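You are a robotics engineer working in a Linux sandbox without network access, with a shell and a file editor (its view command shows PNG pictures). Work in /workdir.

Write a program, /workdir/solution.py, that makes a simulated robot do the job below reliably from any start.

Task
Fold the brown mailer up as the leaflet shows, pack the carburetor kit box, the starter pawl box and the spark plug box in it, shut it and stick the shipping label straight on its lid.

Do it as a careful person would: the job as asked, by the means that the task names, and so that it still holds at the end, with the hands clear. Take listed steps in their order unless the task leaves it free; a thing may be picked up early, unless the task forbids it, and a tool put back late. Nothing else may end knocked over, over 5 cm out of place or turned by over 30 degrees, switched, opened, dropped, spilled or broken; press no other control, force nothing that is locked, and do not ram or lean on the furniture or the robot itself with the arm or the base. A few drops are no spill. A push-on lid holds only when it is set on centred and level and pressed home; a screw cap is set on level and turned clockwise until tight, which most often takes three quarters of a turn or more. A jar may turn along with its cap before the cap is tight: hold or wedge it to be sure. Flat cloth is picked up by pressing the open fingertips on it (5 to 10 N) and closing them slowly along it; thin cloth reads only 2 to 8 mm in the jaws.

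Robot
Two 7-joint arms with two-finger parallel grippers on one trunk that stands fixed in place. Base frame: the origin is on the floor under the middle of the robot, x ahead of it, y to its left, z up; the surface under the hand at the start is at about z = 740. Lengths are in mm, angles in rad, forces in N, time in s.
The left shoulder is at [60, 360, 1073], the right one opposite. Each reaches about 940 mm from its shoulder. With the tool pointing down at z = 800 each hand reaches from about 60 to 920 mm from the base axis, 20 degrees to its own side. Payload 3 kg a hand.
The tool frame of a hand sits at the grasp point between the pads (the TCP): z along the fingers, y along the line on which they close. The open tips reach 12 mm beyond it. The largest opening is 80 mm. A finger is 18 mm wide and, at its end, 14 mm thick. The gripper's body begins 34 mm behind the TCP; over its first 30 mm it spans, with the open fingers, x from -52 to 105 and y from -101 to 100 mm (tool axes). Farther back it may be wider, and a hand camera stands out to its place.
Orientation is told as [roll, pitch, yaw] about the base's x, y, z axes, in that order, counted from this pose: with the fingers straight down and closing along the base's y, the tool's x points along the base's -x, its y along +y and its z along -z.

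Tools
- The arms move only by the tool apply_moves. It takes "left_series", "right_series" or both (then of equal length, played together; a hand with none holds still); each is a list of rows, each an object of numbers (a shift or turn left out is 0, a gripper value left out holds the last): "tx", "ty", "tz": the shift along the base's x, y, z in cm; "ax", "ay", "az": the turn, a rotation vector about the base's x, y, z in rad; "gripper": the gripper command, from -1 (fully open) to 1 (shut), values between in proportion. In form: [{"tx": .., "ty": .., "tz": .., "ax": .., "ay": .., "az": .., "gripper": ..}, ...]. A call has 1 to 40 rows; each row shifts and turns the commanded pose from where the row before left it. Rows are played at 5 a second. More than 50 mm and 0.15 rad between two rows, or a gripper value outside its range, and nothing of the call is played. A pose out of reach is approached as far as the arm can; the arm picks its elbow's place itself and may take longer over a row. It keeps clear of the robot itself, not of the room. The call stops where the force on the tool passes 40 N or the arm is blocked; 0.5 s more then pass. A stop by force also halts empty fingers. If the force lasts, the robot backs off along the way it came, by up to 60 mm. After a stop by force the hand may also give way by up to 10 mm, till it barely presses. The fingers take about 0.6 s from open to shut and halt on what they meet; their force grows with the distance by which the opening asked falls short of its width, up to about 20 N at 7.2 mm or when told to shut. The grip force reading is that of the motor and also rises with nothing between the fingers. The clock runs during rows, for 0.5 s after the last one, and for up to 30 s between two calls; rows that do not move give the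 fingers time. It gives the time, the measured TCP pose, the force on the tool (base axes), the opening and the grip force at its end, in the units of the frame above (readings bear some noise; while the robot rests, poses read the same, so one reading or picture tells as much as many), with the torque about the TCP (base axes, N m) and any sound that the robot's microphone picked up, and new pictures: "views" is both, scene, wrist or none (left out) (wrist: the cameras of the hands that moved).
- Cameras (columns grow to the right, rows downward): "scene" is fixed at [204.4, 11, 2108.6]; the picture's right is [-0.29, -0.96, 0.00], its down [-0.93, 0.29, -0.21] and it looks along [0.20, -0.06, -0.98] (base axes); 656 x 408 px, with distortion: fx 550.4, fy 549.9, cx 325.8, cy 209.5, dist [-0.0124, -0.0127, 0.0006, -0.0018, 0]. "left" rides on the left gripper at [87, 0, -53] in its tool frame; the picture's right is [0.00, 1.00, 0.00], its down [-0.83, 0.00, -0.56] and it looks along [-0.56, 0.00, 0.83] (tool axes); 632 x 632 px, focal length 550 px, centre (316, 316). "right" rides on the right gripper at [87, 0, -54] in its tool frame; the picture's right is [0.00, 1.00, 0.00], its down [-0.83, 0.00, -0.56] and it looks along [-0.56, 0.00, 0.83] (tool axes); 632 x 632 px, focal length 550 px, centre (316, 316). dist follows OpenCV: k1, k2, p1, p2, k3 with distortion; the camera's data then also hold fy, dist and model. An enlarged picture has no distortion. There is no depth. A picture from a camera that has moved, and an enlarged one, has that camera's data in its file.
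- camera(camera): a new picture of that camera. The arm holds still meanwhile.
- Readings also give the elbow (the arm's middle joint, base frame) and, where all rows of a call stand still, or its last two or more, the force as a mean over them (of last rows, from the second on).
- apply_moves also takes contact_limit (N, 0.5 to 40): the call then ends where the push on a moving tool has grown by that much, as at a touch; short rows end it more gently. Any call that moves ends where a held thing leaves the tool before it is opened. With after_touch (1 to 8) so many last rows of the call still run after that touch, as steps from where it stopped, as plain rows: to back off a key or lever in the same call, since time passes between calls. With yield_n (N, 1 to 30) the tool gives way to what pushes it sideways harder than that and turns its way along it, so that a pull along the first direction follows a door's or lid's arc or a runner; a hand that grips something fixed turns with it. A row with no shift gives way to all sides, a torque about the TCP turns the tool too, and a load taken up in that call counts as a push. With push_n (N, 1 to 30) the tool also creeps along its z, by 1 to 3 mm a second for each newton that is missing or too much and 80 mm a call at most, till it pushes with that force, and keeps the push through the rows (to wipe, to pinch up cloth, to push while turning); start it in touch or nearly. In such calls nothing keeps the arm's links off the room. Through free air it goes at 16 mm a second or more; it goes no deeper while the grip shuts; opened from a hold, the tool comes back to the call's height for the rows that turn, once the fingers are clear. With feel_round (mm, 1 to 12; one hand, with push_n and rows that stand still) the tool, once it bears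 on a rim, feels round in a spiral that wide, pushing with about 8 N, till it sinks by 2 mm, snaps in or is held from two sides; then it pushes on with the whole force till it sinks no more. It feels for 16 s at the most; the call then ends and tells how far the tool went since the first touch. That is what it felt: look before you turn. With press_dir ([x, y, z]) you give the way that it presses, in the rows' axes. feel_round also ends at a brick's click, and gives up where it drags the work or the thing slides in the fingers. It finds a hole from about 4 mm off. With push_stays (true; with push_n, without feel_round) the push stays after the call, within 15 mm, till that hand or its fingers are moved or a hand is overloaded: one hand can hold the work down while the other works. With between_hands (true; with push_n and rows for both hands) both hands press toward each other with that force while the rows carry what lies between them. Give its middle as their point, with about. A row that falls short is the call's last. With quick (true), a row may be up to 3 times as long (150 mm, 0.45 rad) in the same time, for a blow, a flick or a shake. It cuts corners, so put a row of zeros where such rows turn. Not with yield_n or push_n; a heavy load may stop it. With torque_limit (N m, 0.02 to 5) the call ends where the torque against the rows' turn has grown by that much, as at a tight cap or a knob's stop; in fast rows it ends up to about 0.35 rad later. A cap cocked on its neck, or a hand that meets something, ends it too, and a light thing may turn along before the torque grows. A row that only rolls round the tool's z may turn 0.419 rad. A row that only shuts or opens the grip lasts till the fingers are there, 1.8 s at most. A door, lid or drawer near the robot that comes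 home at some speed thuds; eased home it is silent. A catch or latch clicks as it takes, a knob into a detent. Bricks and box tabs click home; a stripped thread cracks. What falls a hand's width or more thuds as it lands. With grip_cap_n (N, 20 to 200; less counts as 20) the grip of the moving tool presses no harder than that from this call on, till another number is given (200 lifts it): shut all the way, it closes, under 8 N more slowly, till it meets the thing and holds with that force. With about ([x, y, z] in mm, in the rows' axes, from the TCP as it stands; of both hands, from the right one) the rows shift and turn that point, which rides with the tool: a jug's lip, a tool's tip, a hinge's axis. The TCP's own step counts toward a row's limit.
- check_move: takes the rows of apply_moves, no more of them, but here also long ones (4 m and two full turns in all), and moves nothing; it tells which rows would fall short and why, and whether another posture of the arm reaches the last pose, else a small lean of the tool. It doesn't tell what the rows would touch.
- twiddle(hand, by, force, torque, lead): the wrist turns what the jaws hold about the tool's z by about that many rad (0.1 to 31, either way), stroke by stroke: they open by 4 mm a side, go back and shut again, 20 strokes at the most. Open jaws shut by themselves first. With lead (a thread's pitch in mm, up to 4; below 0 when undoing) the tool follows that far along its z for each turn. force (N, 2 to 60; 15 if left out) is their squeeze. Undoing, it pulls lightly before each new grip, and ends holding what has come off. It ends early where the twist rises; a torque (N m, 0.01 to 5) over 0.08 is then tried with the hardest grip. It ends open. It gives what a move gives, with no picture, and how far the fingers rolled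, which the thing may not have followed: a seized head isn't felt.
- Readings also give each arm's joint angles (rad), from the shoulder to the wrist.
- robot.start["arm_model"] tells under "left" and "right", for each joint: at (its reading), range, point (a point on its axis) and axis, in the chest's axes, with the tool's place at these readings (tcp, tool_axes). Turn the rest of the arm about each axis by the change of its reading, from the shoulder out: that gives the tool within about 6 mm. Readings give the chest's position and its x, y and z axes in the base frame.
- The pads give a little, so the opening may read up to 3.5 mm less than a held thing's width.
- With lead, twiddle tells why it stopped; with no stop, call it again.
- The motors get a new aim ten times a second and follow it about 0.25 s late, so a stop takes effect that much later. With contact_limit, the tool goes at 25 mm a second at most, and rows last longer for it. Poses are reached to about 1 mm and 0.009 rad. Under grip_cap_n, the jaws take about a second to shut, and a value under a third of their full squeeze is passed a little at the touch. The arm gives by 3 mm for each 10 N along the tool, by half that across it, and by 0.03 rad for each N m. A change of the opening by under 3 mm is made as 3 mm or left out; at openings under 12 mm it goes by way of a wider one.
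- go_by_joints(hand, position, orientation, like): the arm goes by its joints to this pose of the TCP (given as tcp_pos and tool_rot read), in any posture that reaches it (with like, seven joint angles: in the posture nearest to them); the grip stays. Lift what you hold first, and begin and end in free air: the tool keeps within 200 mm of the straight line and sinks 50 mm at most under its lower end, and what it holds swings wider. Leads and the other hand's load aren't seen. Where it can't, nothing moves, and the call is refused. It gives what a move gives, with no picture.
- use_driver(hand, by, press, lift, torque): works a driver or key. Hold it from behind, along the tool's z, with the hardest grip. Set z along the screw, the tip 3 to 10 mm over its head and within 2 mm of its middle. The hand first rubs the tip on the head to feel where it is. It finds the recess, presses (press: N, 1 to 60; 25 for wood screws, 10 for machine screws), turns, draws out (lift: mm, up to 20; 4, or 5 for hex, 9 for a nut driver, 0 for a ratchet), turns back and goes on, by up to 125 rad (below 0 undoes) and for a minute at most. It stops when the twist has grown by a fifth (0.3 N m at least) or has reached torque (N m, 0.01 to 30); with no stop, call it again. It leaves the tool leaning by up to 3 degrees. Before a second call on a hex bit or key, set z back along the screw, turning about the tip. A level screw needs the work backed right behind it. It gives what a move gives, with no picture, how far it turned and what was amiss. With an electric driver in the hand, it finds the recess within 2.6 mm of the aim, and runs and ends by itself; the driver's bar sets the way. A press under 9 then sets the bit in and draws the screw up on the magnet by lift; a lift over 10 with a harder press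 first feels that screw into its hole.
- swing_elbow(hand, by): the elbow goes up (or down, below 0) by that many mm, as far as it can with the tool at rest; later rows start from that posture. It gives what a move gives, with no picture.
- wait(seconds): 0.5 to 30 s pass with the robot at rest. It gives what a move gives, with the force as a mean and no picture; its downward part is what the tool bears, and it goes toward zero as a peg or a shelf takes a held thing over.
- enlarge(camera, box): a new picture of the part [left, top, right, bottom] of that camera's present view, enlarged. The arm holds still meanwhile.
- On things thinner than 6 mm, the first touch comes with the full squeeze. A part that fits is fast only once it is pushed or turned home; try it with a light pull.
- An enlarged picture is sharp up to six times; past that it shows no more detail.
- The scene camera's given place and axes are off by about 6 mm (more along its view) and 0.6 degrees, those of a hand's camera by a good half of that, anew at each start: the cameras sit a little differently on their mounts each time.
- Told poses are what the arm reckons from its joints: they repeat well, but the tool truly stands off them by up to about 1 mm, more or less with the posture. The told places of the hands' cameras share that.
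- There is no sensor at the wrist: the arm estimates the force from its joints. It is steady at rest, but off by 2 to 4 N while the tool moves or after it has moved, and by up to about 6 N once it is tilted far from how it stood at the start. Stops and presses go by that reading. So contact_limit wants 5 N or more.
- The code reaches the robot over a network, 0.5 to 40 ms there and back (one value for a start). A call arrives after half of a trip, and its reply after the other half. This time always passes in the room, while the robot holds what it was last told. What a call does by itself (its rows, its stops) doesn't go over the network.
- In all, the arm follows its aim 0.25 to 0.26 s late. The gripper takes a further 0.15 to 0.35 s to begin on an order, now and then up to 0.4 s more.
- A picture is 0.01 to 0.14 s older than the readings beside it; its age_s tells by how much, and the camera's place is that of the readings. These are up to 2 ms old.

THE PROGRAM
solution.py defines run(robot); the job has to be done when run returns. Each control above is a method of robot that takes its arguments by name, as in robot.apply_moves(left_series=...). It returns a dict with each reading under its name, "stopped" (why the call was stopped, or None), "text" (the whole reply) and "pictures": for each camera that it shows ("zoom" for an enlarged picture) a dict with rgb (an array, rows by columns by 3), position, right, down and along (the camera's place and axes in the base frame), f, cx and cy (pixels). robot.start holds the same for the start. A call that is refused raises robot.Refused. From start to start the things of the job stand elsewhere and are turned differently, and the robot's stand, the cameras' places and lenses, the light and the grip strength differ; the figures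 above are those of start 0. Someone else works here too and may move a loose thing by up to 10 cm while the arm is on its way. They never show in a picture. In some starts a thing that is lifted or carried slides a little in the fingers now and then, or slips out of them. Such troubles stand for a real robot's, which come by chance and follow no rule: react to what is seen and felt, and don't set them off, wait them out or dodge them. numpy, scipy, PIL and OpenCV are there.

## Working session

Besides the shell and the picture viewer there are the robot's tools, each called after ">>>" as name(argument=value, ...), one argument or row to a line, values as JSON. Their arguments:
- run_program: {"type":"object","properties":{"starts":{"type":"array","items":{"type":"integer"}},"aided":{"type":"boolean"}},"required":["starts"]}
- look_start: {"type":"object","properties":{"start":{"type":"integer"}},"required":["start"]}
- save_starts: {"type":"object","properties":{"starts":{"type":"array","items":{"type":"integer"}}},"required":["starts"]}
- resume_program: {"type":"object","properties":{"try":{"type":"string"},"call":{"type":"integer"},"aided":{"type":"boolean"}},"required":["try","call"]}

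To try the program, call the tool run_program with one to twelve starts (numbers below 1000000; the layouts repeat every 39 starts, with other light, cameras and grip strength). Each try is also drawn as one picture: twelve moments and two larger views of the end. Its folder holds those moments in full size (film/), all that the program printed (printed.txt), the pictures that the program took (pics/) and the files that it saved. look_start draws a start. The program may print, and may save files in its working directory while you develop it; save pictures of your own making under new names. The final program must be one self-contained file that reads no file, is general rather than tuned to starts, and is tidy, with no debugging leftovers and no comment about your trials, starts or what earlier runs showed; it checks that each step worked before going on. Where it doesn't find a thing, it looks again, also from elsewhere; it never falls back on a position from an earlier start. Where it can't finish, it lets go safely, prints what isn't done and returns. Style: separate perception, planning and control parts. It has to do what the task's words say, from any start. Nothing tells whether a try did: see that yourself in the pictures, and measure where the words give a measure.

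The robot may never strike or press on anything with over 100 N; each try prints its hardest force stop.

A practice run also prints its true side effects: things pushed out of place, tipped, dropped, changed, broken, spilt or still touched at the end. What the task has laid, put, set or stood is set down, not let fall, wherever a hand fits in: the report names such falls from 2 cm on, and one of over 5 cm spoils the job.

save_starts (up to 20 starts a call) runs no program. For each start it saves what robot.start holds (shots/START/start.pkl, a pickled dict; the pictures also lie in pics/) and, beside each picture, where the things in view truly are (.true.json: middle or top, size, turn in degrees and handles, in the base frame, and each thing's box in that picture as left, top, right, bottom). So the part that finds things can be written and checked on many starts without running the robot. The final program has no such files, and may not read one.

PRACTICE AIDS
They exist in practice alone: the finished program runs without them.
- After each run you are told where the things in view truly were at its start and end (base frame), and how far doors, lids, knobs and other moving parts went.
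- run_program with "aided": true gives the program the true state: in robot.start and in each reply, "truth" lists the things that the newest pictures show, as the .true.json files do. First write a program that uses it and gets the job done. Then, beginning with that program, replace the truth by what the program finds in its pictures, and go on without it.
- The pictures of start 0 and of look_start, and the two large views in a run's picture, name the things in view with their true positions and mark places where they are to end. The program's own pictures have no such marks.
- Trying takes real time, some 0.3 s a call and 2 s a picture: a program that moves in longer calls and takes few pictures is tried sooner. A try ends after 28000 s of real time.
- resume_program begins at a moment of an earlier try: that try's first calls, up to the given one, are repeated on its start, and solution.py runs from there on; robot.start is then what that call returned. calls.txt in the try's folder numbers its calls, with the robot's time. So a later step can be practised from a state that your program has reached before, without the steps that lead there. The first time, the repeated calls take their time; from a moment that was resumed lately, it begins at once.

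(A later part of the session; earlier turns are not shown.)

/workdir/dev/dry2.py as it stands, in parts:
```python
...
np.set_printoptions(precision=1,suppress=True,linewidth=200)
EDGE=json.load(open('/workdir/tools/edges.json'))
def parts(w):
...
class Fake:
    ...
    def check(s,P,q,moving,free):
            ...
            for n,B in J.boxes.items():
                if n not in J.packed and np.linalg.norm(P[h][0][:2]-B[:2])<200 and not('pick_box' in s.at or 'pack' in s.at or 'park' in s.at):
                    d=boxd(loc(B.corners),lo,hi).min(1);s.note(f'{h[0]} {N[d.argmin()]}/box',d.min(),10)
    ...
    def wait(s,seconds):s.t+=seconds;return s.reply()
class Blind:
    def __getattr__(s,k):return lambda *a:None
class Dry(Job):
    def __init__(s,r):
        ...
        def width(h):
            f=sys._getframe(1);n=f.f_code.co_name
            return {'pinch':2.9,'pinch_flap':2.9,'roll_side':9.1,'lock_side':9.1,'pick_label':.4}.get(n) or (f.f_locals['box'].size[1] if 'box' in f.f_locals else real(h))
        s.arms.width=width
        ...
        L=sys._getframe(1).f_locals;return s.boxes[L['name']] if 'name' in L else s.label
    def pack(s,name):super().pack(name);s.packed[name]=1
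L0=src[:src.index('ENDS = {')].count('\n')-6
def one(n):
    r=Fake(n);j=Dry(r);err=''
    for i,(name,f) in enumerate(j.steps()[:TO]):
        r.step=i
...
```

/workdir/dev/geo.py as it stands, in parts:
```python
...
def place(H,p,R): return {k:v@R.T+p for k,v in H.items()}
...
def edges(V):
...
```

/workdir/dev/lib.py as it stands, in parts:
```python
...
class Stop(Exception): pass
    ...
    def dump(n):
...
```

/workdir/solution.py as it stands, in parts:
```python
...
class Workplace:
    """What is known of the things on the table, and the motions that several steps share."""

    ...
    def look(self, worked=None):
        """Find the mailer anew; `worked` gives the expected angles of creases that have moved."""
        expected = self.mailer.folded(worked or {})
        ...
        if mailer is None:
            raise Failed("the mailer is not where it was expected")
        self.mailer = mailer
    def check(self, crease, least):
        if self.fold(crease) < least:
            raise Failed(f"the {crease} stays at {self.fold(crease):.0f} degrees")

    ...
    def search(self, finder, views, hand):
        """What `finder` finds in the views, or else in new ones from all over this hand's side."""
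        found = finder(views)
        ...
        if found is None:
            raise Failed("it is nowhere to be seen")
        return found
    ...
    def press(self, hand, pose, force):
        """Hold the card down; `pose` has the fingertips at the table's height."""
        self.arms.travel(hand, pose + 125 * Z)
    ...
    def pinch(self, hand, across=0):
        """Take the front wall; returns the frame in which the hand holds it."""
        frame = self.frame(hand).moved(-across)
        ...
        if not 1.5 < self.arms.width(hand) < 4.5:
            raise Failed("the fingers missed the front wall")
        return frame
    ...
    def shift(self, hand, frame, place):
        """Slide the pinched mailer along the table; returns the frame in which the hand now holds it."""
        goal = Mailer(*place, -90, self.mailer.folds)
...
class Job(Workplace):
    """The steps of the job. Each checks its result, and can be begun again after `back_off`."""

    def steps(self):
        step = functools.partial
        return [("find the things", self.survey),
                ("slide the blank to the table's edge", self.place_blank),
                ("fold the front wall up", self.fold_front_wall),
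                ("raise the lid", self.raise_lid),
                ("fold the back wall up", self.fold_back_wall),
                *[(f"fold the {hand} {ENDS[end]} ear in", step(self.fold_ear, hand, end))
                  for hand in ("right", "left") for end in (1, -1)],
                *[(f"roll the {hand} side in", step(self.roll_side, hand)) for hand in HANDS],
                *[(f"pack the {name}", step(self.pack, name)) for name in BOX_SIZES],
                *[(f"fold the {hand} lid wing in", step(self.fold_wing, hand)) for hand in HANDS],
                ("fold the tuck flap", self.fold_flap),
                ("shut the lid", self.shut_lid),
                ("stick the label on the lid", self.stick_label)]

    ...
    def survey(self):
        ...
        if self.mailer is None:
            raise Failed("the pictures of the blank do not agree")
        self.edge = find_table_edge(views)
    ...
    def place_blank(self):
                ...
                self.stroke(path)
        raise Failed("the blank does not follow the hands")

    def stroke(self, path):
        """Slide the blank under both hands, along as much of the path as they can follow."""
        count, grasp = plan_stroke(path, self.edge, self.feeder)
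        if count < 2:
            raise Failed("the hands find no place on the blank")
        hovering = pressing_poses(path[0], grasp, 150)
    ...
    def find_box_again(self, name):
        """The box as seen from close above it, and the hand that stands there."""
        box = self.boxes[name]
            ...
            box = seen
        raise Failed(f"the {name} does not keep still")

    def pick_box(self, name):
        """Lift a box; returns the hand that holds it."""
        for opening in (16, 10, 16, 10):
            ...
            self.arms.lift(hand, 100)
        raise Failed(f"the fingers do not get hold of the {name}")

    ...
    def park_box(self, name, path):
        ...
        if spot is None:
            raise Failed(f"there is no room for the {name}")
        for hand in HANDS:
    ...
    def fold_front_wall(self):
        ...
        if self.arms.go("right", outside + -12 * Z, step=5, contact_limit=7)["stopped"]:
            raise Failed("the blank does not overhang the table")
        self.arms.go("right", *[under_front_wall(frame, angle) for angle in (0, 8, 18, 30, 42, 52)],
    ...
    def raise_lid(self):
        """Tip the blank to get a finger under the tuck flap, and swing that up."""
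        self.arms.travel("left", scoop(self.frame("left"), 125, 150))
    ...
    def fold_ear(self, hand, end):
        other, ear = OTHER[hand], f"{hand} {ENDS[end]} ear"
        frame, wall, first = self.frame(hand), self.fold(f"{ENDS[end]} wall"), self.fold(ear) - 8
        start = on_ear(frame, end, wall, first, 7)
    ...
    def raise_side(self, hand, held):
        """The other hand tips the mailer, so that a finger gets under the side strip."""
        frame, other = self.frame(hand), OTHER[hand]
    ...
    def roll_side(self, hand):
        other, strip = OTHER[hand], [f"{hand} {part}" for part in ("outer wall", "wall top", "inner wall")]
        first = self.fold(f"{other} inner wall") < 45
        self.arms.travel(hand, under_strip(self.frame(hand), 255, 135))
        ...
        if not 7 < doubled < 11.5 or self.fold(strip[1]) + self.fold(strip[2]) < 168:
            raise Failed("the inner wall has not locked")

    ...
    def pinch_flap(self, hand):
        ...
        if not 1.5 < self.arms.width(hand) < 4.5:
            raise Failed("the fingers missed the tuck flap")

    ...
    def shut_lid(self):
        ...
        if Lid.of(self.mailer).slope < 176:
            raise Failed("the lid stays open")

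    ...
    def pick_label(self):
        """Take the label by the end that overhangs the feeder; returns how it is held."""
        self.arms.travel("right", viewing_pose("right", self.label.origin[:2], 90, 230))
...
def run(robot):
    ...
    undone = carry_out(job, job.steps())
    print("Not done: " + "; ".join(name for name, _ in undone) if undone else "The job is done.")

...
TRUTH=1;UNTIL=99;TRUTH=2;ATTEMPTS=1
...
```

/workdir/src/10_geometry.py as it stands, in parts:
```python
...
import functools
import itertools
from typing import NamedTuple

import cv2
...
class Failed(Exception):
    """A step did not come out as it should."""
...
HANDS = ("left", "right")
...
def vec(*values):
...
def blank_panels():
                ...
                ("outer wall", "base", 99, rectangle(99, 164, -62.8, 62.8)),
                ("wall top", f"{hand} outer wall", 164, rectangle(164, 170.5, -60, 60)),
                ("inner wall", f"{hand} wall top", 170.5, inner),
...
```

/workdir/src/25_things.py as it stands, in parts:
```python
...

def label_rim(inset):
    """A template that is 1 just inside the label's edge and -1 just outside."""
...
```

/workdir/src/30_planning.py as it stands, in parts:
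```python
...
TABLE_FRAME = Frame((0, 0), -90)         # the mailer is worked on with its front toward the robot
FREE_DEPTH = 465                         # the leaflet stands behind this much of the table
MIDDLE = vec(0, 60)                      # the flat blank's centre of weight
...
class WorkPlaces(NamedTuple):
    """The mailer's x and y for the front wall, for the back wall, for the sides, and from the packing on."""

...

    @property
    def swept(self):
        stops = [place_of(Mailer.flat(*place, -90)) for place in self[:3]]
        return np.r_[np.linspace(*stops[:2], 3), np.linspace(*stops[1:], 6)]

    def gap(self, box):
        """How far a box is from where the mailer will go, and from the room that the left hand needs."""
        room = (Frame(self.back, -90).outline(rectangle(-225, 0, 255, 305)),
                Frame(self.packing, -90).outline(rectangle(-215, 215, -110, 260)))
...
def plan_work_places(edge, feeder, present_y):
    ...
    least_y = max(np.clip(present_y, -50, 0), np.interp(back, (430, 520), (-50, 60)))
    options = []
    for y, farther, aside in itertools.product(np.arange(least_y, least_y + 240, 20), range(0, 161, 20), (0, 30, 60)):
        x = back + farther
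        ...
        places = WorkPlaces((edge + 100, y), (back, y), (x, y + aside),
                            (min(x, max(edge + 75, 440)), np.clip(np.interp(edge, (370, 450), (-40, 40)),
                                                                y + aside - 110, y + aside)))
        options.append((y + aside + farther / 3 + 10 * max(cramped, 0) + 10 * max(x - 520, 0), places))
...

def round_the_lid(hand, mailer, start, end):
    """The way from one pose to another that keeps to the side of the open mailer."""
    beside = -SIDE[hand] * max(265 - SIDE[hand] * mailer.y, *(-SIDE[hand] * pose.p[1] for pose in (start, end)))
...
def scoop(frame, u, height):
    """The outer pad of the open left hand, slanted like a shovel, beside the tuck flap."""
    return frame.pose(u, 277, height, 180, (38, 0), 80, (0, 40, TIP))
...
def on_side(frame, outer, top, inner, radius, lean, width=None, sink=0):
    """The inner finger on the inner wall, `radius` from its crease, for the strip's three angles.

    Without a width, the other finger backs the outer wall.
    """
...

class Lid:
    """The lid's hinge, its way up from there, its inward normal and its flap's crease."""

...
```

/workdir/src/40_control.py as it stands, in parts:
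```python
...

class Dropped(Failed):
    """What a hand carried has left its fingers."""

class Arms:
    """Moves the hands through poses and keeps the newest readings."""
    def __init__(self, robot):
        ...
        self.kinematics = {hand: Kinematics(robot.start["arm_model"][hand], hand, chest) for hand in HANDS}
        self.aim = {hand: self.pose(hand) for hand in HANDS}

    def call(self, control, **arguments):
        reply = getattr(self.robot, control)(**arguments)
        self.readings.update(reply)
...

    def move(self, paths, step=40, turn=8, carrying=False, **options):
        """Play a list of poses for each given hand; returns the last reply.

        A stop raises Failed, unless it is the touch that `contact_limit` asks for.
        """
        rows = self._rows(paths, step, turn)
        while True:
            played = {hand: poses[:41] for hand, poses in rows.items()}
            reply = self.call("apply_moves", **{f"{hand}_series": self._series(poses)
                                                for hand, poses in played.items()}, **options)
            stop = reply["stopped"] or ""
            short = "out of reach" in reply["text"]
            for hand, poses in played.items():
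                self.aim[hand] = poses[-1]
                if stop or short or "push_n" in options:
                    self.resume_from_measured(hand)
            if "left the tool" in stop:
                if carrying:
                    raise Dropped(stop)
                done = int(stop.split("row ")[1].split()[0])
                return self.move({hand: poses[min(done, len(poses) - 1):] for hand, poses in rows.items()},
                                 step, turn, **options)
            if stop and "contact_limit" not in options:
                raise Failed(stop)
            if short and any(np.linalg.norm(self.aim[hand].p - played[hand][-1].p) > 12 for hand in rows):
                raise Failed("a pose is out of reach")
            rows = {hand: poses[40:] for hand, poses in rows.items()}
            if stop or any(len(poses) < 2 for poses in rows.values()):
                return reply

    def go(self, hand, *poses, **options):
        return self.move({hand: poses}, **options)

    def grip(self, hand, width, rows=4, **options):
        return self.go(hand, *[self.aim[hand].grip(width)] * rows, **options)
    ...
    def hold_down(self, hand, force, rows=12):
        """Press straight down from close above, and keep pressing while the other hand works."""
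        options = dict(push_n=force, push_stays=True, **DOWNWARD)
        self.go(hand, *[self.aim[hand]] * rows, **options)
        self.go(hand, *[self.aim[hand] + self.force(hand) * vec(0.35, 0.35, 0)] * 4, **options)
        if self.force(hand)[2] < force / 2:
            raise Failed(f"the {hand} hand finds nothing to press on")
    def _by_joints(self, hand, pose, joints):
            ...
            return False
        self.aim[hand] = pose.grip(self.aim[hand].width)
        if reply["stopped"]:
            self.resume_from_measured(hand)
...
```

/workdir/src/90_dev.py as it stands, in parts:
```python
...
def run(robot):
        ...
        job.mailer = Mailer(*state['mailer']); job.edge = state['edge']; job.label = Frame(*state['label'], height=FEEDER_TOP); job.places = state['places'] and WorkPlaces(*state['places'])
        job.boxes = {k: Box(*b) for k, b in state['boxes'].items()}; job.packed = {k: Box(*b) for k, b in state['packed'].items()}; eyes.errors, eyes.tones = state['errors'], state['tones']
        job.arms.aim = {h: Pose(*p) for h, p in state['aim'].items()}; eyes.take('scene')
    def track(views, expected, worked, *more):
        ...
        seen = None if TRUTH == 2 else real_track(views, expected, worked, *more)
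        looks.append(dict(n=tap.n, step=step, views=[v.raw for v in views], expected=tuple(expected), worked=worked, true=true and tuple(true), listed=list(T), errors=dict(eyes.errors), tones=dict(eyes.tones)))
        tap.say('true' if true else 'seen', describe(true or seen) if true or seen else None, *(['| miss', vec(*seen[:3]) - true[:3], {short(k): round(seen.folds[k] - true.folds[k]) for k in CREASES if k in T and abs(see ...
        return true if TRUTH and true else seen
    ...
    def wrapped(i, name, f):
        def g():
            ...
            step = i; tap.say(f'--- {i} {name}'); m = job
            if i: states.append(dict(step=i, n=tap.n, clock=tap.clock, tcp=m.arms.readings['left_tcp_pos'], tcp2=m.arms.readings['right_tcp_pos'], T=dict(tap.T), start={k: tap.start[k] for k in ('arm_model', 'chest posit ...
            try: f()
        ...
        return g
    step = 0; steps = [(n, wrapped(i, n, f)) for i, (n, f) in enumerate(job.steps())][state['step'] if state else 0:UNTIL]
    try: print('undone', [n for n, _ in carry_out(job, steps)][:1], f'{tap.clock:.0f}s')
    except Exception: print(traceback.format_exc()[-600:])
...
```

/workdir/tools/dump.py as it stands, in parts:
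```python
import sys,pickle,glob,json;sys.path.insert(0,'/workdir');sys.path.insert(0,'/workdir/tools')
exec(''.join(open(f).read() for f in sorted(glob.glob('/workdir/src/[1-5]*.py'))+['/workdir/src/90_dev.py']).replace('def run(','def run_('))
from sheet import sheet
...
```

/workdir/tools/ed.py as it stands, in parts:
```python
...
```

View /workdir/v/a.png

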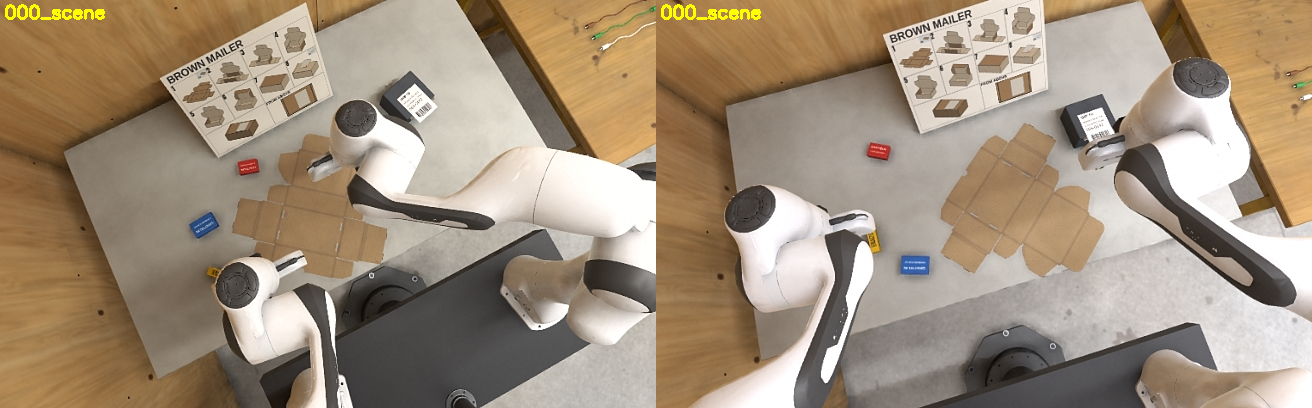

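```bash
cd /workdir && python3 - <<'E'
import sys;sys.path.insert(0,'tools')
from dump import *
E=json.load(open('tools/edges.json'))
for n,px in ((23,[(218,158),(345,88)]),(25,[(921-656,134),(1049-656,90)])):
    st=pickle.load(open(f'shots/{n}/start.pkl','rb'));v=View('scene',st['pictures']['scene'],np.eye(3),np.array([[0,0,0,1.]]))
    print(n,E[str(n)],v.ground(np.array(px,float),740), v.ground(np.array([(248,167) if n==23 else (879-656,151)],float),757))
for n in range(39):
    T={}
    for c in('scene','left','right'):T.update({t['name']:t for t in json.load(open(f'shots/{n}/pics/000_{c}.true.json'))['things']})
    print(*[f"{n}:{k[:4]} {t['centre'][0]-E[str(n)]:.0f},{t['centre'][1]:.0f},{t['yaw']:.0f}" for k,t in T.items() if k.endswith('box') and t['centre'][0]-E[str(n)]>380],end=' ')
E
```

```text
23 293.0 [[ 818.6  320.6  740. ]
 [ 840.9 -144.9  740. ]] [[743.2 247.6 757. ]]
25 399.5 [[ 908.7   87.9  740. ]
 [ 935.9 -332.4  740. ]] [[884.  219.5 757. ]]
0:spar 419,132,-163  2:star 406,293,-164  4:star 394,413,101 5:star 393,233,-130  7:star 405,236,-64   10:carb 398,204,148 10:star 458,320,99 11:spar 405,186,-50    15:carb 384,64,119   18:spar 409,314,-97  20:carb 442,305,-99 20:spar 380,422,109   23:star 464,246,75 24:star 392,319,43 25:star 488,227,-118   28:star 386,179,12 29:spar 400,286,134 30:carb 432,277,-174 30:star 382,375,-116  32:carb 453,308,87     37:star 436,331,-138  
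```

```bash
cd /workdir && cat > /tmp/dbg.py <<'E'
import sys
n,step=int(sys.argv[1]),int(sys.argv[2]);sys.argv=['x',str(n)]
src_=open('/workdir/dev/dry2.py').read().split("if __name__")[0];exec(src_)
np.set_printoptions(precision=2,suppress=True,linewidth=200)
r=Fake(n);j=Dry(r);r.check=lambda *a:None
g=r.go_by_joints;am=r.apply_moves
def gj(hand,position,orientation,like):
    o=g(hand,position,orientation,like)
    if r.step==step:p=j.arms.aim[hand];print('J',r.at,hand,np.round(position),np.array(like),'->',r.q[hand],round(r.K[hand].swivel(r.q[hand])))
    return o
def a2(**kw):
    o=am(**kw)
    if r.step==step:
        for h in HANDS:
            if kw.get(h+'_series'):print('M',r.at,h,np.round(r.P[h][0]),r.q[h],round(r.K[h].swivel(r.q[h])))
    return o
r.go_by_joints=gj;r.apply_moves=a2
for i,(name,f) in enumerate(j.steps()[:step+1]):r.step=i;f()
print(j.mailer[:3],j.label.origin,j.label.yaw)
E
OMP_NUM_THREADS=1 python3 /tmp/dbg.py 20 16; OMP_NUM_THREADS=1 python3 /tmp/dbg.py 21 18
```

```text
M 16.hold_rim:438<fold_flap:444 right [ 446. -151.  927.] [-1.24  0.78  1.65  2.55 -0.95  0.88 -0.44] 45
J 16.hold_rim:438<fold_flap:444T right [425. -28. 868.] [-0.73  0.75  1.22  2.48 -1.05  0.38 -0.25] -> [-0.73  0.75  1.22  2.48 -1.05  0.38 -0.25] 40
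M 16.hold_rim:439<fold_flap:444 right [435.  -8. 828.] [-0.53  0.8   1.03  2.38 -1.14  0.33 -0.18] 39
M 16.hold_rim:440<fold_flap:444 right [435.  -8. 828.] [-0.53  0.8   1.03  2.38 -1.14  0.33 -0.18] 39
M 16.hold_rim:440<fold_flap:444 right [435.  -8. 828.] [-0.53  0.8   1.03  2.38 -1.14  0.33 -0.18] 39
M 16.pinch_flap:405<fold_flap:445 left [490. 351. 927.] [-1.73  0.78  1.66  2.55 -0.9   0.92 -0.95] 45
J 16.pinch_flap:405<fold_flap:445T left [551. 276. 988.] [-1.26  0.78  1.52  2.1  -0.49  1.3  -0.99] -> [-1.26  0.78  1.52  2.1  -0.49  1.3  -0.99] 47
J 16.pinch_flap:405<fold_flap:445T left [ 585.  213. 1009.] [-0.93  0.77  1.33  1.83 -0.31  1.44 -0.97] -> [-0.93  0.77  1.33  1.83 -0.31  1.44 -0.97] 44
J 16.pinch_flap:405<fold_flap:445T left [ 601.  153. 1000.] [-0.7   0.74  1.19  1.73 -0.24  1.4  -0.96] -> [-0.7   0.74  1.19  1.73 -0.24  1.4  -0.96] 40
M 16.pinch_flap:407<fold_flap:445 left [577. 153. 951.] [-0.74  0.75  1.17  1.88 -0.27  1.27 -0.96] 39
M 16.pinch_flap:408<fold_flap:445 left [577. 153. 951.] [-0.74  0.75  1.17  1.88 -0.27  1.27 -0.96] 39
M 16.fold_flap:446 left [549. 153. 909.] [ 1.37  0.89 -0.93  2.63  0.04 -0.58 -0.72] -43
M 16.fold_flap:449 left [549. 153. 939.] [ 0.87  0.16 -0.65  2.57 -0.83 -0.29 -0.52] -6
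M 16.fold_flap:452 left [520. 167. 983.] [ 0.83 -0.09 -0.62  2.67 -0.89 -0.13 -0.54] 3
(440, np.float64(100.0), -90) [ 601. -200.  815.] -107.0
M 18.pick_label:481<stick_label:495 right [ 487. -291.  927.] [-1.59  0.78  1.66  2.55 -0.91  0.91 -0.8 ] 45
J 18.pick_label:481<stick_label:495T right [ 500. -440.  982.] [-1.93  0.77  1.81  2.45 -0.86  1.1  -1.12] -> [-1.93  0.77  1.81  2.45 -0.86  1.1  -1.12] 45
M 18.pick_label:486<stick_label:495 right [ 500. -440.  982.] [-1.93  0.77  1.81  2.45 -0.86  1.1  -1.12] 45
J 18.pick_label:486<stick_label:495T right [ 469. -527.  952.] [-2.4   0.61  1.78  2.75 -0.13  0.32 -2.55] -> [-2.4   0.61  1.78  2.75 -0.13  0.32 -2.55] 34
J 18.pick_label:486<stick_label:495T right [ 459. -556.  942.] [-2.4   0.69  1.68  2.74  0.26  0.29 -3.16] -> [-2.4   0.69  1.68  2.74  0.26  0.29 -3.16] 40
M 18.pick_label:487<stick_label:495 right [ 444. -566.  819.] [-2.03  0.86  1.17  2.7   0.21  0.06 -3.39] 47
M 18.pick_label:488<stick_label:495 right [ 463. -554.  819.] [-1.96  0.87  1.17  2.68  0.23  0.02 -3.37] 47
M 18.pick_label:489<stick_label:495 right [ 457. -557.  829.] [-2.    0.85  1.2   2.69  0.23  0.05 -3.36] 46
M 18.pick_label:491<stick_label:495 right [ 485. -539.  954.] [-2.31  0.67  1.7   2.72  0.3   0.26 -3.12] 38
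J 18.stick_label:497T right [ 464. -359.  955.] [-2.3   0.34  1.97  3.03 -0.54 -0.37 -1.78] -> [-2.3   0.34  1.97  3.03 -0.54 -0.37 -1.78] 18
J 18.stick_label:497T right [ 457. -299.  955.] [-2.7   0.19  2.69  3.07 -0.3  -0.49 -1.58] -> [-2.7   0.19  2.69  3.04 -0.3  -0.49 -1.58] 5
J 18.stick_label:497T right [ 447. -210.  956.] [-2.95  0.14  3.55  3.01  0.52 -0.5  -1.69] -> [-2.86  0.14  2.86  3.01  0.52 -0.5  -1.69] 2
J 18.stick_label:497T right [ 438. -135.  956.] [-3.44 -0.15  4.4   2.75  1.23 -0.71 -2.1 ] -> [-2.86 -0.16  2.86  2.73  1.26 -0.58 -2.15] -3
J 18.stick_label:497T right [ 436. -120.  956.] [-2.95 -0.11  3.96  2.7   1.31 -0.68 -2.11] -> [-2.86 -0.12  2.86  2.69  1.33 -0.58 -2.14] -2
J 18.stick_label:497T right [ 435. -105.  956.] [-3.06 -0.17  4.14  2.59  1.67 -0.75 -2.45] -> [-2.86 -0.2   2.86  2.63  1.39 -0.58 -2.19] -3
J 18.stick_label:497T right [433. -90. 956.] [-3.56  0.26  4.49  2.75  0.46 -0.18 -1.27] -> [-2.86  0.57  2.86  2.82  0.56 -0.16 -1.09] 10
J 18.stick_label:497T right [431. -75. 957.] [-2.82  0.15  3.49  2.63 -1.66  0.39  0.62] -> [-2.82  0.14  2.86  2.64 -1.61  0.4   0.57] 2
J 18.stick_label:497T right [429. -60. 957.] [-0.97  0.68  1.78  2.64 -1.82  1.09  0.48] -> [-0.97  0.68  1.78  2.64 -1.82  1.09  0.48] 39
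M 18.stick_label:499 right [401. -60. 831.] [-0.52  0.73  1.27  2.63 -2.12  1.16  0.8 ] 40
M 18.stick_label:500 right [345. -60. 862.] [-0.62  0.66  1.51  2.76 -1.96  1.2   0.83] 38
M 18.stick_label:502 right [345. -60. 952.] [-0.97  0.75  1.95  2.79 -1.74  1.24  0.6 ] 40
J 18.stand_by:61<stick_label:503T right [ 456. -240.  933.] [-1.59  0.88  1.75  2.69 -1.22  0.88 -0.47] -> [-1.59  0.88  1.75  2.69 -1.22  0.88 -0.47] 50
J 18.stand_by:61<stick_label:503T right [ 487. -291.  927.] [-1.59  0.78  1.66  2.55 -0.91  0.91 -0.8 ] -> [-1.59  0.78  1.66  2.55 -0.91  0.91 -0.8 ] 45
(440, np.float64(-40.0), -90) [ 496. -531.  815.] -56.0
```

```bash
cd /workdir && grep -l "hang" runs/*/printed.txt | tail -5; f=$(grep -l "hang" runs/*/printed.txt | tail -1); cut -c1-200 $f; python3 - <<'E'
import json
for c in('scene','right'):
    for t in json.load(open(f'shots/0/pics/000_{c}.true.json'))['things']:
        if 'label' in t['name']:print(t)
E
ls $(dirname $f) $(dirname $f)/pics; ls start0 start0/pics v | head -40
```

```text
runs/040_start24/printed.txt
runs/041_start24/printed.txt
runs/052_start13/printed.txt
runs/052_start2/printed.txt
runs/052_start20/printed.txt
POSTURE 45 0.6647916287781515 0.5460740005764717 [ 0.   0.1  0.4  2.5 -1.8  0.5  0.7]
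shut [ 0.1  3.2 11. ] -107.0 0 [815.0, 837.0] [12.2 -1.6 12.2] 0.9
up [  1.1  17.1 102. ] -107.0 52 [879.0, 956.0] [-1.   0.6  1.4] 0.3
hang [  1.1  17.1 102. ] -107.0 52 [879.0, 956.0] [-1.   0.6  1.4] 0.3
20 75 [ 1.  41.1 47. ] -107.0 53 [823.0, 900.0] [-0.6 -0.3  1.9] 0.3
10 50 [ 0.4 39.8 30. ] -107.0 37 [815.0, 876.0] [-0.1 -0.5  1.3] 0.3
-8 14 [ 0.3 26.2 13. ] -107.0 2 [815.0, 840.0] [-0.7 -0.2  1.7] 0.3
end [ 0.6 22.1  0. ] -107.0 0 [815.0, 816.0] [-0.1 -0.4  2.2] 16.4
{'name': 'shipping label', 'centre': [479.0, -344.0, 815.0], 'size': [76.0, 100.0, 0.0], 'yaw': -121.0, 'tilt': 0, 'foot_top_z': [814.0, 816.0], 'box': [414, 160, 453, 203]}
{'name': 'shipping label', 'centre': [479.0, -344.0, 815.0], 'size': [76.0, 100.0, 0.0], 'yaw': -121.0, 'tilt': 0, 'foot_top_z': [814.0, 816.0], 'box': [0, 23, 12, 70]}
runs/052_start20:
calls.txt
film.png
first.pkl
last.pkl
printed.txt
solution.py
start0:
pics

start0/pics:
000_left.json
000_left.png
000_right.json
000_right.png
000_scene.json
000_scene.png

v:
a.png
b.png
leaf.png
s13.png
s14.png
s27.png
s4.png
t13.png
t14.png
t27.png
t4.pngls: cannot access 'runs/052_start20/pics': No such file or directory
```

View /workdir/v/leaf.png

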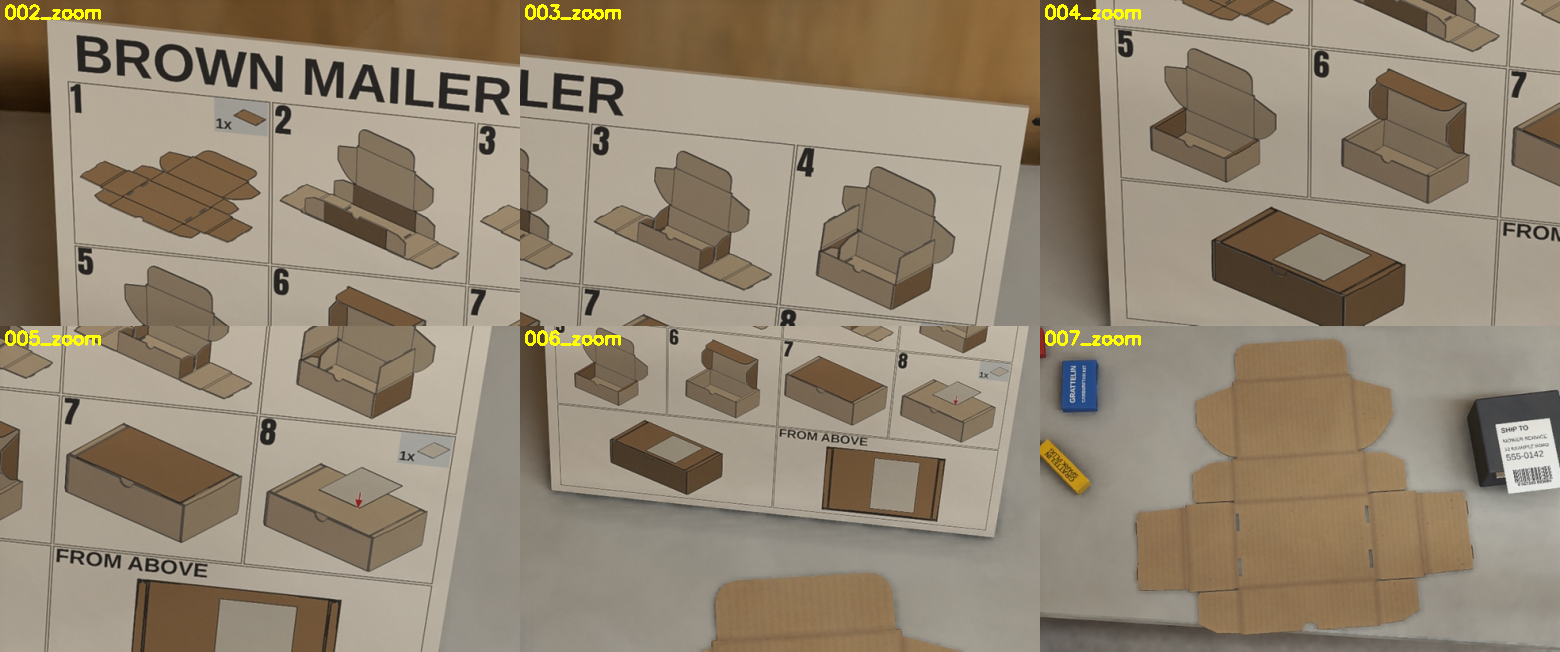

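```bash
cd /workdir && python3 - <<'E'
import sys,pickle,glob,numpy as np
for f in sorted(glob.glob('runs/06[4-9]*/dump.pkl')):
    D=pickle.load(open(f,'rb'));last={}
    for t in D['trace']:
        for k,v in t['truth'].items():
            if 'now' in v or k=='shipping label':continue
            c=np.array(v['centre'])
            if k in last and np.linalg.norm(c-last[k][0])>15:
                at=(t['at'] or [''])
                if not any(a.startswith(('stroke','shift','park_box','raise_lid','back_off')) for a in at) or t['call']=='go_by_joints':
                    print(f[5:16],k,last[k][1],'->',t['n'],t.get('clock'),last[k][0],c,t['call'],at[:2])
            last[k]=(c,t['n'])
E
```

```text
Traceback (most recent call last):
  File "<stdin>", line 7, in <module>
KeyError: 'centre'
```

```bash
cd /workdir && python3 - <<'E'
import sys,pickle,glob,numpy as np
for f in sorted(glob.glob('runs/06[4-9]*/dump.pkl')):
    D=pickle.load(open(f,'rb'));last={}
    for t in D['trace']:
        for k,v in t['truth'].items():
            if 'now' in v or k=='shipping label' or 'centre' not in v:continue
            c=np.array(v['centre'])
            if k in last and np.linalg.norm(c-last[k][0])>15:
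                at=(t['at'] or [''])
                if not any(a.startswith(('stroke','shift','park_box','raise_lid','back_off')) for a in at) or t['call']=='go_by_joints':
                    print(f[5:16],k,last[k][1],'->',t['n'],t.get('clock'),last[k][0],c,t['call'],at[:2])
            last[k]=(c,t['n'])
E
```

```text
066_start14 starter pawl box 40 -> 41 58.9 [354. 224. 854.] [411. 311. 825.] go_by_joints ['go_round:1413', 'carry:1567']
066_start14 starter pawl box 41 -> 42 59.9 [411. 311. 825.] [444. 359. 803.] go_by_joints ['go_round:1413', 'carry:1567']
066_start14 spark plug box 55 -> 56 83.0 [545. 274. 856.] [460. 462. 819.] go_by_joints ['go_round:1413', 'carry:1567']
066_start14 spark plug box 56 -> 57 84.3 [460. 462. 819.] [444. 499. 811.] go_by_joints ['go_round:1413', 'carry:1567']
066_start19 carburetor kit box 39 -> 40 57.8 [639. 311. 853.] [632. 396. 808.] go_by_joints ['go_round:1413', 'carry:1567']
066_start19 spark plug box 53 -> 54 82.3 [531. 310. 856.] [491. 338. 811.] go_by_joints ['go_round:1413', 'carry:1567']
066_start2/ carburetor kit box 38 -> 39 53.9 [376. 276. 853.] [417. 355. 829.] go_by_joints ['go_round:1413', 'carry:1567']
066_start2/ carburetor kit box 39 -> 40 55.0 [417. 355. 829.] [453. 421. 809.] go_by_joints ['go_round:1413', 'carry:1567']
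066_start2/ brown mailer 80 -> 81 109.5 [404. -14. 741.] [415. -13. 770.] apply_moves ['fold_front_wall:1607']
066_start2/ brown mailer 82 -> 83 117.7 [415. -13. 770.] [406. -13. 757.] apply_moves ['fold_front_wall:1610']
066_start2/ brown mailer 83 -> 84 119.0 [406. -13. 757.] [403. -12. 741.] apply_moves ['fold_front_wall:1611']
066_start24 starter pawl box 39 -> 40 57.7 [732. 319. 853.] [726. 401. 809.] go_by_joints ['go_round:1413', 'carry:1567']
066_start24 spark plug box 54 -> 55 81.2 [448. 353. 857.] [445. 400. 812.] go_by_joints ['go_round:1413', 'carry:1567']
066_start24 brown mailer 95 -> 96 138.2 [457.  49. 741.] [467.  51. 771.] apply_moves ['fold_front_wall:1607']
066_start24 brown mailer 97 -> 98 146.4 [467.  51. 771.] [458.  51. 757.] apply_moves ['fold_front_wall:1610']
066_start24 brown mailer 98 -> 99 147.8 [458.  51. 757.] [456.  51. 742.] apply_moves ['fold_front_wall:1611']
066_start25 carburetor kit box 37 -> 38 52.9 [529. 204. 853.] [516. 342. 808.] go_by_joints ['go_round:1413', 'carry:1567']
066_start25 brown mailer 92 -> 93 129.6 [507.   8. 741.] [517.   8. 770.] apply_moves ['fold_front_wall:1607']
066_start25 brown mailer 94 -> 95 137.8 [517.   8. 770.] [508.   8. 756.] apply_moves ['fold_front_wall:1610']
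066_start27 brown mailer 66 -> 67 93.0 [409.  -1. 741.] [419.   0. 770.] apply_moves ['fold_front_wall:1607']
066_start27 brown mailer 68 -> 69 101.2 [419.   0. 770.] [409.   0. 756.] apply_moves ['fold_front_wall:1610']
066_start27 brown mailer 69 -> 70 102.6 [409.   0. 756.] [408.   0. 741.] apply_moves ['fold_front_wall:1611']
066_start35 carburetor kit box 40 -> 41 58.6 [828. 173. 853.] [792. 400. 818.] go_by_joints ['go_round:1413', 'carry:1567']
066_start35 carburetor kit box 41 -> 42 59.5 [792. 400. 818.] [782. 460. 808.] go_by_joints ['go_round:1413', 'carry:1567']
066_start35 spark plug box 57 -> 58 83.1 [757. 231. 856.] [636. 324. 827.] go_by_joints ['go_round:1413', 'carry:1567']
066_start35 spark plug box 58 -> 59 85.0 [636. 324. 827.] [564. 379. 811.] go_by_joints ['go_round:1413', 'carry:1567']
069_start14 starter pawl box 40 -> 41 60.6 [354. 224. 854.] [403. 298. 829.] go_by_joints ['go_round:1422', 'carry:1579']
069_start14 starter pawl box 41 -> 42 61.8 [403. 298. 829.] [443. 360. 809.] go_by_joints ['go_round:1422', 'carry:1579']
069_start14 spark plug box 55 -> 56 84.4 [546. 276. 857.] [460. 462. 819.] go_by_joints ['go_round:1422', 'carry:1579']
069_start14 spark plug box 56 -> 57 85.7 [460. 462. 819.] [443. 498. 811.] go_by_joints ['go_round:1422', 'carry:1579']
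069_start14 brown mailer 132 -> 133 206.1 [316.  -9. 765.] [303.   4. 742.] go_by_joints ['back_off:1467']
069_start19 spark plug box 38 -> 39 57.1 [531. 309. 856.] [535. 358. 811.] go_by_joints ['go_round:1422', 'carry:1579']
069_start19 carburetor kit box 74 -> 75 112.0 [626. 319. 853.] [674. 418. 809.] go_by_joints ['go_round:1422', 'carry:1579']
069_start19 brown mailer 254 -> 255 434.1 [472.  26. 742.] [471.  21. 760.] apply_moves ['raise_side:1704', 'roll_side:1728']
069_start19 brown mailer 255 -> 256 435.9 [471.  21. 760.] [471.  25. 742.] apply_moves ['raise_side:1707', 'roll_side:1728']
069_start2/ carburetor kit box 58 -> 59 71.9 [389. 340. 853.] [425. 387. 828.] go_by_joints ['go_round:1422', 'carry:1579']
069_start2/ carburetor kit box 59 -> 60 72.9 [425. 387. 828.] [453. 421. 809.] go_by_joints ['go_round:1422', 'carry:1579']
069_start2/ brown mailer 133 -> 134 193.5 [280. -19. 734.] [279. -20. 781.] go_by_joints ['back_off:1467']
069_start24 starter pawl box 39 -> 40 59.5 [732. 318. 853.] [727. 419. 808.] go_by_joints ['go_round:1422', 'carry:1579']
069_start24 spark plug box 54 -> 55 83.5 [448. 354. 857.] [445. 420. 811.] go_by_joints ['go_round:1422', 'carry:1579']
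069_start27 brown mailer 99 -> 100 157.1 [292. -17. 738.] [288. -15. 782.] go_by_joints ['back_off:1467']
069_start35 carburetor kit box 40 -> 41 60.1 [827. 174. 853.] [792. 401. 818.] go_by_joints ['go_round:1422', 'carry:1579']
069_start35 carburetor kit box 41 -> 42 61.0 [792. 401. 818.] [784. 460. 809.] go_by_joints ['go_round:1422', 'carry:1579']
069_start35 spark plug box 57 -> 58 84.2 [758. 232. 856.] [636. 324. 826.] go_by_joints ['go_round:1422', 'carry:1579']
069_start35 spark plug box 58 -> 59 85.5 [636. 324. 826.] [563. 380. 808.] go_by_joints ['go_round:1422', 'carry:1579']
```

```bash
cd /workdir && python3 - <<'E'
import sys;sys.path.insert(0,'tools')
from ed import *
# ---------------- control
between('''class Dropped(Failed):''','''class Arms:''','''class Blocked(Failed):
    """A hand has run into something."""


''')
sub('''        self.aim = {hand: self.pose(hand) for hand in HANDS}

    def call''','''        self.aim = {hand: self.pose(hand) for hand in HANDS}
        self.trail = []                  # the rows played since a hand was last in free air

    def call''')
between('''    def move(self, paths, step=40''','''    def go(self, hand''','''    def move(self, paths, step=40, turn=8, carrying=False, **options):
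        """Play a list of poses for each given hand; returns whether `contact_limit` ended it early."""
        rows = self._rows(paths, step, turn)
        while min(map(len, rows.values())) > 1:
            played = {hand: poses[:41] for hand, poses in rows.items()}
            reply = self.call("apply_moves", **{f"{hand}_series": self._series(poses)
                                                for hand, poses in played.items()}, **options)
            stop, short = reply["stopped"] or "", "out of reach" in reply["text"]
            row = re.search(r"row (\\d+)", stop)
            done = int(row[1]) if row else 40
            self.trail = [] if "push_n" in options else [
                *self.trail, {hand: poses[:done] for hand, poses in played.items()}]
            for hand, poses in played.items():
                self.aim[hand] = poses[min(done, len(poses) - 1)]
                if stop or short or "push_n" in options:
                    self.resume_from_measured(hand)
            if "left the tool" in stop:
                if carrying:
                    raise Failed("the fingers have lost their hold")
                rows = self._rows({hand: poses[done:] for hand, poses in rows.items()}, step, turn)
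            elif stop and "contact_limit" in options:
                return True
            elif stop or short and any(np.linalg.norm(self.aim[hand].p - played[hand][-1].p) > 12 for hand in rows):
                raise Blocked(stop or "a pose is out of reach")
            else:
                rows = {hand: poses[40:] for hand, poses in rows.items()}
        return False

    def retrace(self):
        """Go back the way the hands came."""
        for rows in self.trail[::-1]:
            self.move({hand: poses[::-1] for hand, poses in rows.items()})

''')
sub('''        self.resume_from_measured(hand)

    def hold_down''','''        self.resume_from_measured(hand)
        self.trail = []

    def bear(self, hand, force, *poses, **options):
        """Press straight down along the poses, or where the hand is."""
        self.go(hand, *poses or [self.aim[hand]] * 8, push_n=force, **DOWNWARD, **options)

    def hold_down''')
sub('''        options = dict(push_n=force, push_stays=True, **DOWNWARD)
        self.go(hand, *[self.aim[hand]] * rows, **options)
        self.go(hand, *[self.aim[hand] + self.force(hand) * vec(0.35, 0.35, 0)] * 4, **options)
''','''        self.bear(hand, force, *[self.aim[hand]] * rows, push_stays=True)
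        self.bear(hand, force, *[self.aim[hand] + self.force(hand) * vec(0.35, 0.35, 0)] * 4, push_stays=True)
''')
sub('''        self.aim[hand] = pose.grip(self.aim[hand].width)
        if reply["stopped"]:''','''        self.aim[hand], self.trail = pose.grip(self.aim[hand].width), []
        if reply["stopped"]:''')
sub('''import itertools
from''','''import itertools
import re
from''')
# ---------------- planning
sub('''FREE_DEPTH = 465                         # the leaflet stands behind this much of the table''','''FREE_DEPTH = 465                         # the blank keeps to this much of the table
LEAFLET_DEPTH = 522                      # the leaflet stands behind this much of it''')
sub('''def round_the_lid(hand, mailer, start, end):
    """The way from one pose to another that keeps to the side of the open mailer."""''','''def overreach(box, edge):
    """How far the hand round a box would reach into the leaflet's place."""
    return box.x + 102 * abs(sin(box.yaw)) + 20 * abs(cos(box.yaw)) - edge - LEAFLET_DEPTH


def plan_drawing(box, outlines, edge):
    """Where to draw a box so that the hand gets round it."""
    nearer = overreach(box, edge) + 20
    spots = [box._replace(x=box.x - nearer, y=box.y + nearer * aside) for aside in (0, 0.6, -0.6, 1.3, -1.3)]
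    return max(spots, key=lambda spot: min(30, *(outline_gap(spot.outline, outline) for outline in outlines)))


def box_lookout(hand, box, edge):
    return box_grasp(hand, box._replace(yaw=0) if overreach(box, edge) > 0 else box, 125, 16)


def round_the_lid(hand, mailer, start, end):
    """The way from one pose to another that keeps to the side of the open mailer."""''')
sub('''np.clip(np.interp(edge, (370, 450), (-40, 40)),
                                                                y + aside - 110, y + aside)))''','''np.clip(packing_y, y + aside - 110, y + aside)))''')
sub('''(min(x, max(edge + 75, 440)), ''','''(min(x, max(edge + 70, 440)), ''')
sub('''    options = []
    for y, farther''','''    packing_y = np.interp(edge, (370, 450), (-40, 80))
    options = []
    for y, farther''')
sub('''class Lid:
''','''def lid_hands(mailer):
    """The hand that works the lid, which must not be cramped, and the one that holds the rim."""
    return HANDS if np.hypot(mailer.x - 60, mailer.y - 360) > 490 else HANDS[::-1]


class Lid:
''')
sub('''    @property
    def corners(self):
        return np.concatenate(list(self.polygons().values()))
''','''    @property
    def corners(self):
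        return np.concatenate(list(self.polygons().values()))

    @property
    def outline(self):
        return cv2.convexHull(self.corners[:, :2].astype(np.float32))[:, 0]
''')
# ---------------- perception
sub('''def label_rim(inset):''','''def box_in_mailer(views, name, mailer):
    """Whether a view shows the box's colour within the mailer's walls."""
    for view in views:
        rows, columns = np.nonzero(box_pixels(view, name) * view.clear)
        u, v, _ = mailer.frame.local(view.ground(np.c_[columns, rows], TABLE + 20)).T
        pixel = view.depth(mailer.frame.origin) / view.focal[0]
        if np.sum((abs(u) < 90) & (abs(v) < 58)) * pixel ** 2 > 400:
            return True
    return False


def label_rim(inset):''')
E
cat > src/50_job.py <<'E'


# ======================================================================================
# The job
# ======================================================================================

ENDS = {-1: "front", 1: "back"}
STRIP = ("outer wall", "wall top", "inner wall")
LID_CREASES = ("back wall", "lid", "tuck flap")
ATTEMPTS = 4


class Step(NamedTuple):
    name: str
    action: object
    creases: tuple = ()


class Workplace:
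    """What is known of the things on the table, and the motions that several steps share."""

    def __init__(self, robot):
        self.arms = Arms(robot)
        self.eyes = Eyes(self.arms)
        self.mailer = self.edge = self.label = self.places = None
        self.boxes = {}
        self.views = []                  # the newest pictures of the mailer
        self.load = None                 # the hand that holds a box, and that box's name

    def frame(self, hand):
        return self.mailer.frame.of(hand)

    def fold(self, crease):
        return self.mailer.folds[crease]

    @property
    def feeder(self):
        return self.label.outline(FEEDER)

    # ---- looking

    def look(self, worked=None):
        """Find the mailer anew; `worked` gives the expected angles of creases that have moved."""
        expected = self.mailer.folded(worked or {})
        self.views = self.eyes.around(expected)
        mailer = track_mailer(self.views, expected, worked or {})
        if mailer is None:
            raise Failed("the mailer is not where it was expected")
        self.mailer = mailer

    def look_again(self, creases):
        """Find the mailer after a mishap, from more and more places."""
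        self.views = [self.eyes.take("scene"), *self.eyes.around(self.mailer)]
        for hand, target in itertools.product(HANDS, (self.mailer[:2], (self.edge + 250, 0))):
            mailer = track_mailer(self.views, self.mailer, {crease: self.fold(crease) for crease in creases})
            if mailer:
                self.mailer = mailer
                return
            self.views += self.view_from(hand, target, 90, 330)
            self.arms.travel(hand, rest_pose(hand))
        raise Failed("the mailer is nowhere to be seen")

    def confirm(self):
        """Make sure, just before touching it, that the mailer has not been moved."""
        seen = track_mailer(self.eyes.around(self.mailer), self.mailer, {})
        if seen and np.any(abs(wrap(vec(*seen[:3]) - self.mailer[:3])) > (6, 6, 3.5)):
            self.mailer = seen
            raise Failed("the mailer has been moved")

    def check(self, crease, least):
        if self.fold(crease) < least:
            raise Failed(f"the {crease} stays at {self.fold(crease):.0f} degrees")

    def view_from(self, hand, target, turn, height=260):
        self.arms.travel(hand, viewing_pose(hand, target, turn, height))
        return [self.eyes.take(hand), self.eyes.take("scene")]

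    def search(self, finder, views, hand):
        """What `finder` finds in the views, or else in new ones from all over this hand's side."""
        found = finder(views)
        for x, y in itertools.product((480, 700), (430, 230)):
            if found is None:
                views = views + self.view_from(hand, (x, -SIDE[hand] * y), 90, 300)
                found = finder(views)
        if found is None:
            raise Failed("it is nowhere to be seen")
        return found

    # ---- getting about, and holding the mailer

    def stand_by(self, *hands):
        for hand in hands:
            pose = standby_pose(hand, self.mailer, self.arms.aim[hand].width)
            if np.linalg.norm(pose.p - self.arms.aim[hand].p) > 15:
                self.arms.travel(hand, pose)

    def go_round(self, hand, pose):
        """Travel to a pose, round the lid once that may stand up."""
        path = round_the_lid(hand, self.mailer, self.arms.aim[hand], pose)
        self.arms.travel(hand, *path if self.fold("front wall") > 20 else [pose])

    def press(self, hand, pose, force, confirmed=False):
        """Hold the card down; `pose` has the fingertips at the table's height."""
        self.arms.travel(hand, pose + 125 * Z, ready_for=pose + 40 * Z)
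        if not confirmed:
            self.confirm()
        self.arms.go(hand, *[pose + height * Z for height in (90, 60, 40, 29, 22)])
        self.arms.hold_down(hand, force)

    def pinch(self, hand, across=0):
        """Take the front wall; returns the frame in which the hand holds it."""
        frame = self.frame(hand).moved(-across)
        self.arms.travel(hand, wall_pinch(frame, 40, height=120), swivel=40)
        self.confirm()
        self.arms.go(hand, wall_pinch(frame, 40, height=70), wall_pinch(frame, 36), step=15)
        self.arms.go(hand, *[wall_pinch(frame, width) for width in (18, 18, 8, 8, 8, 0, 0, 0, 0)])
        if not 1.5 < self.arms.width(hand) < 4.5:
            raise Failed("the fingers missed the front wall")
        return frame

    def unpinch(self, hand, frame):
        self.arms.go(hand, *[wall_pinch(frame, 30)] * 4, wall_pinch(frame, 30, height=130), step=25)

    def is_at(self, place):
        return np.linalg.norm(vec(*place) - self.mailer[:2]) < 12 and abs(wrap(self.mailer.yaw + 90)) < 4

    def shift(self, hand, frame, place):
        """Slide the pinched mailer along the table; returns the frame in which the hand now holds it."""
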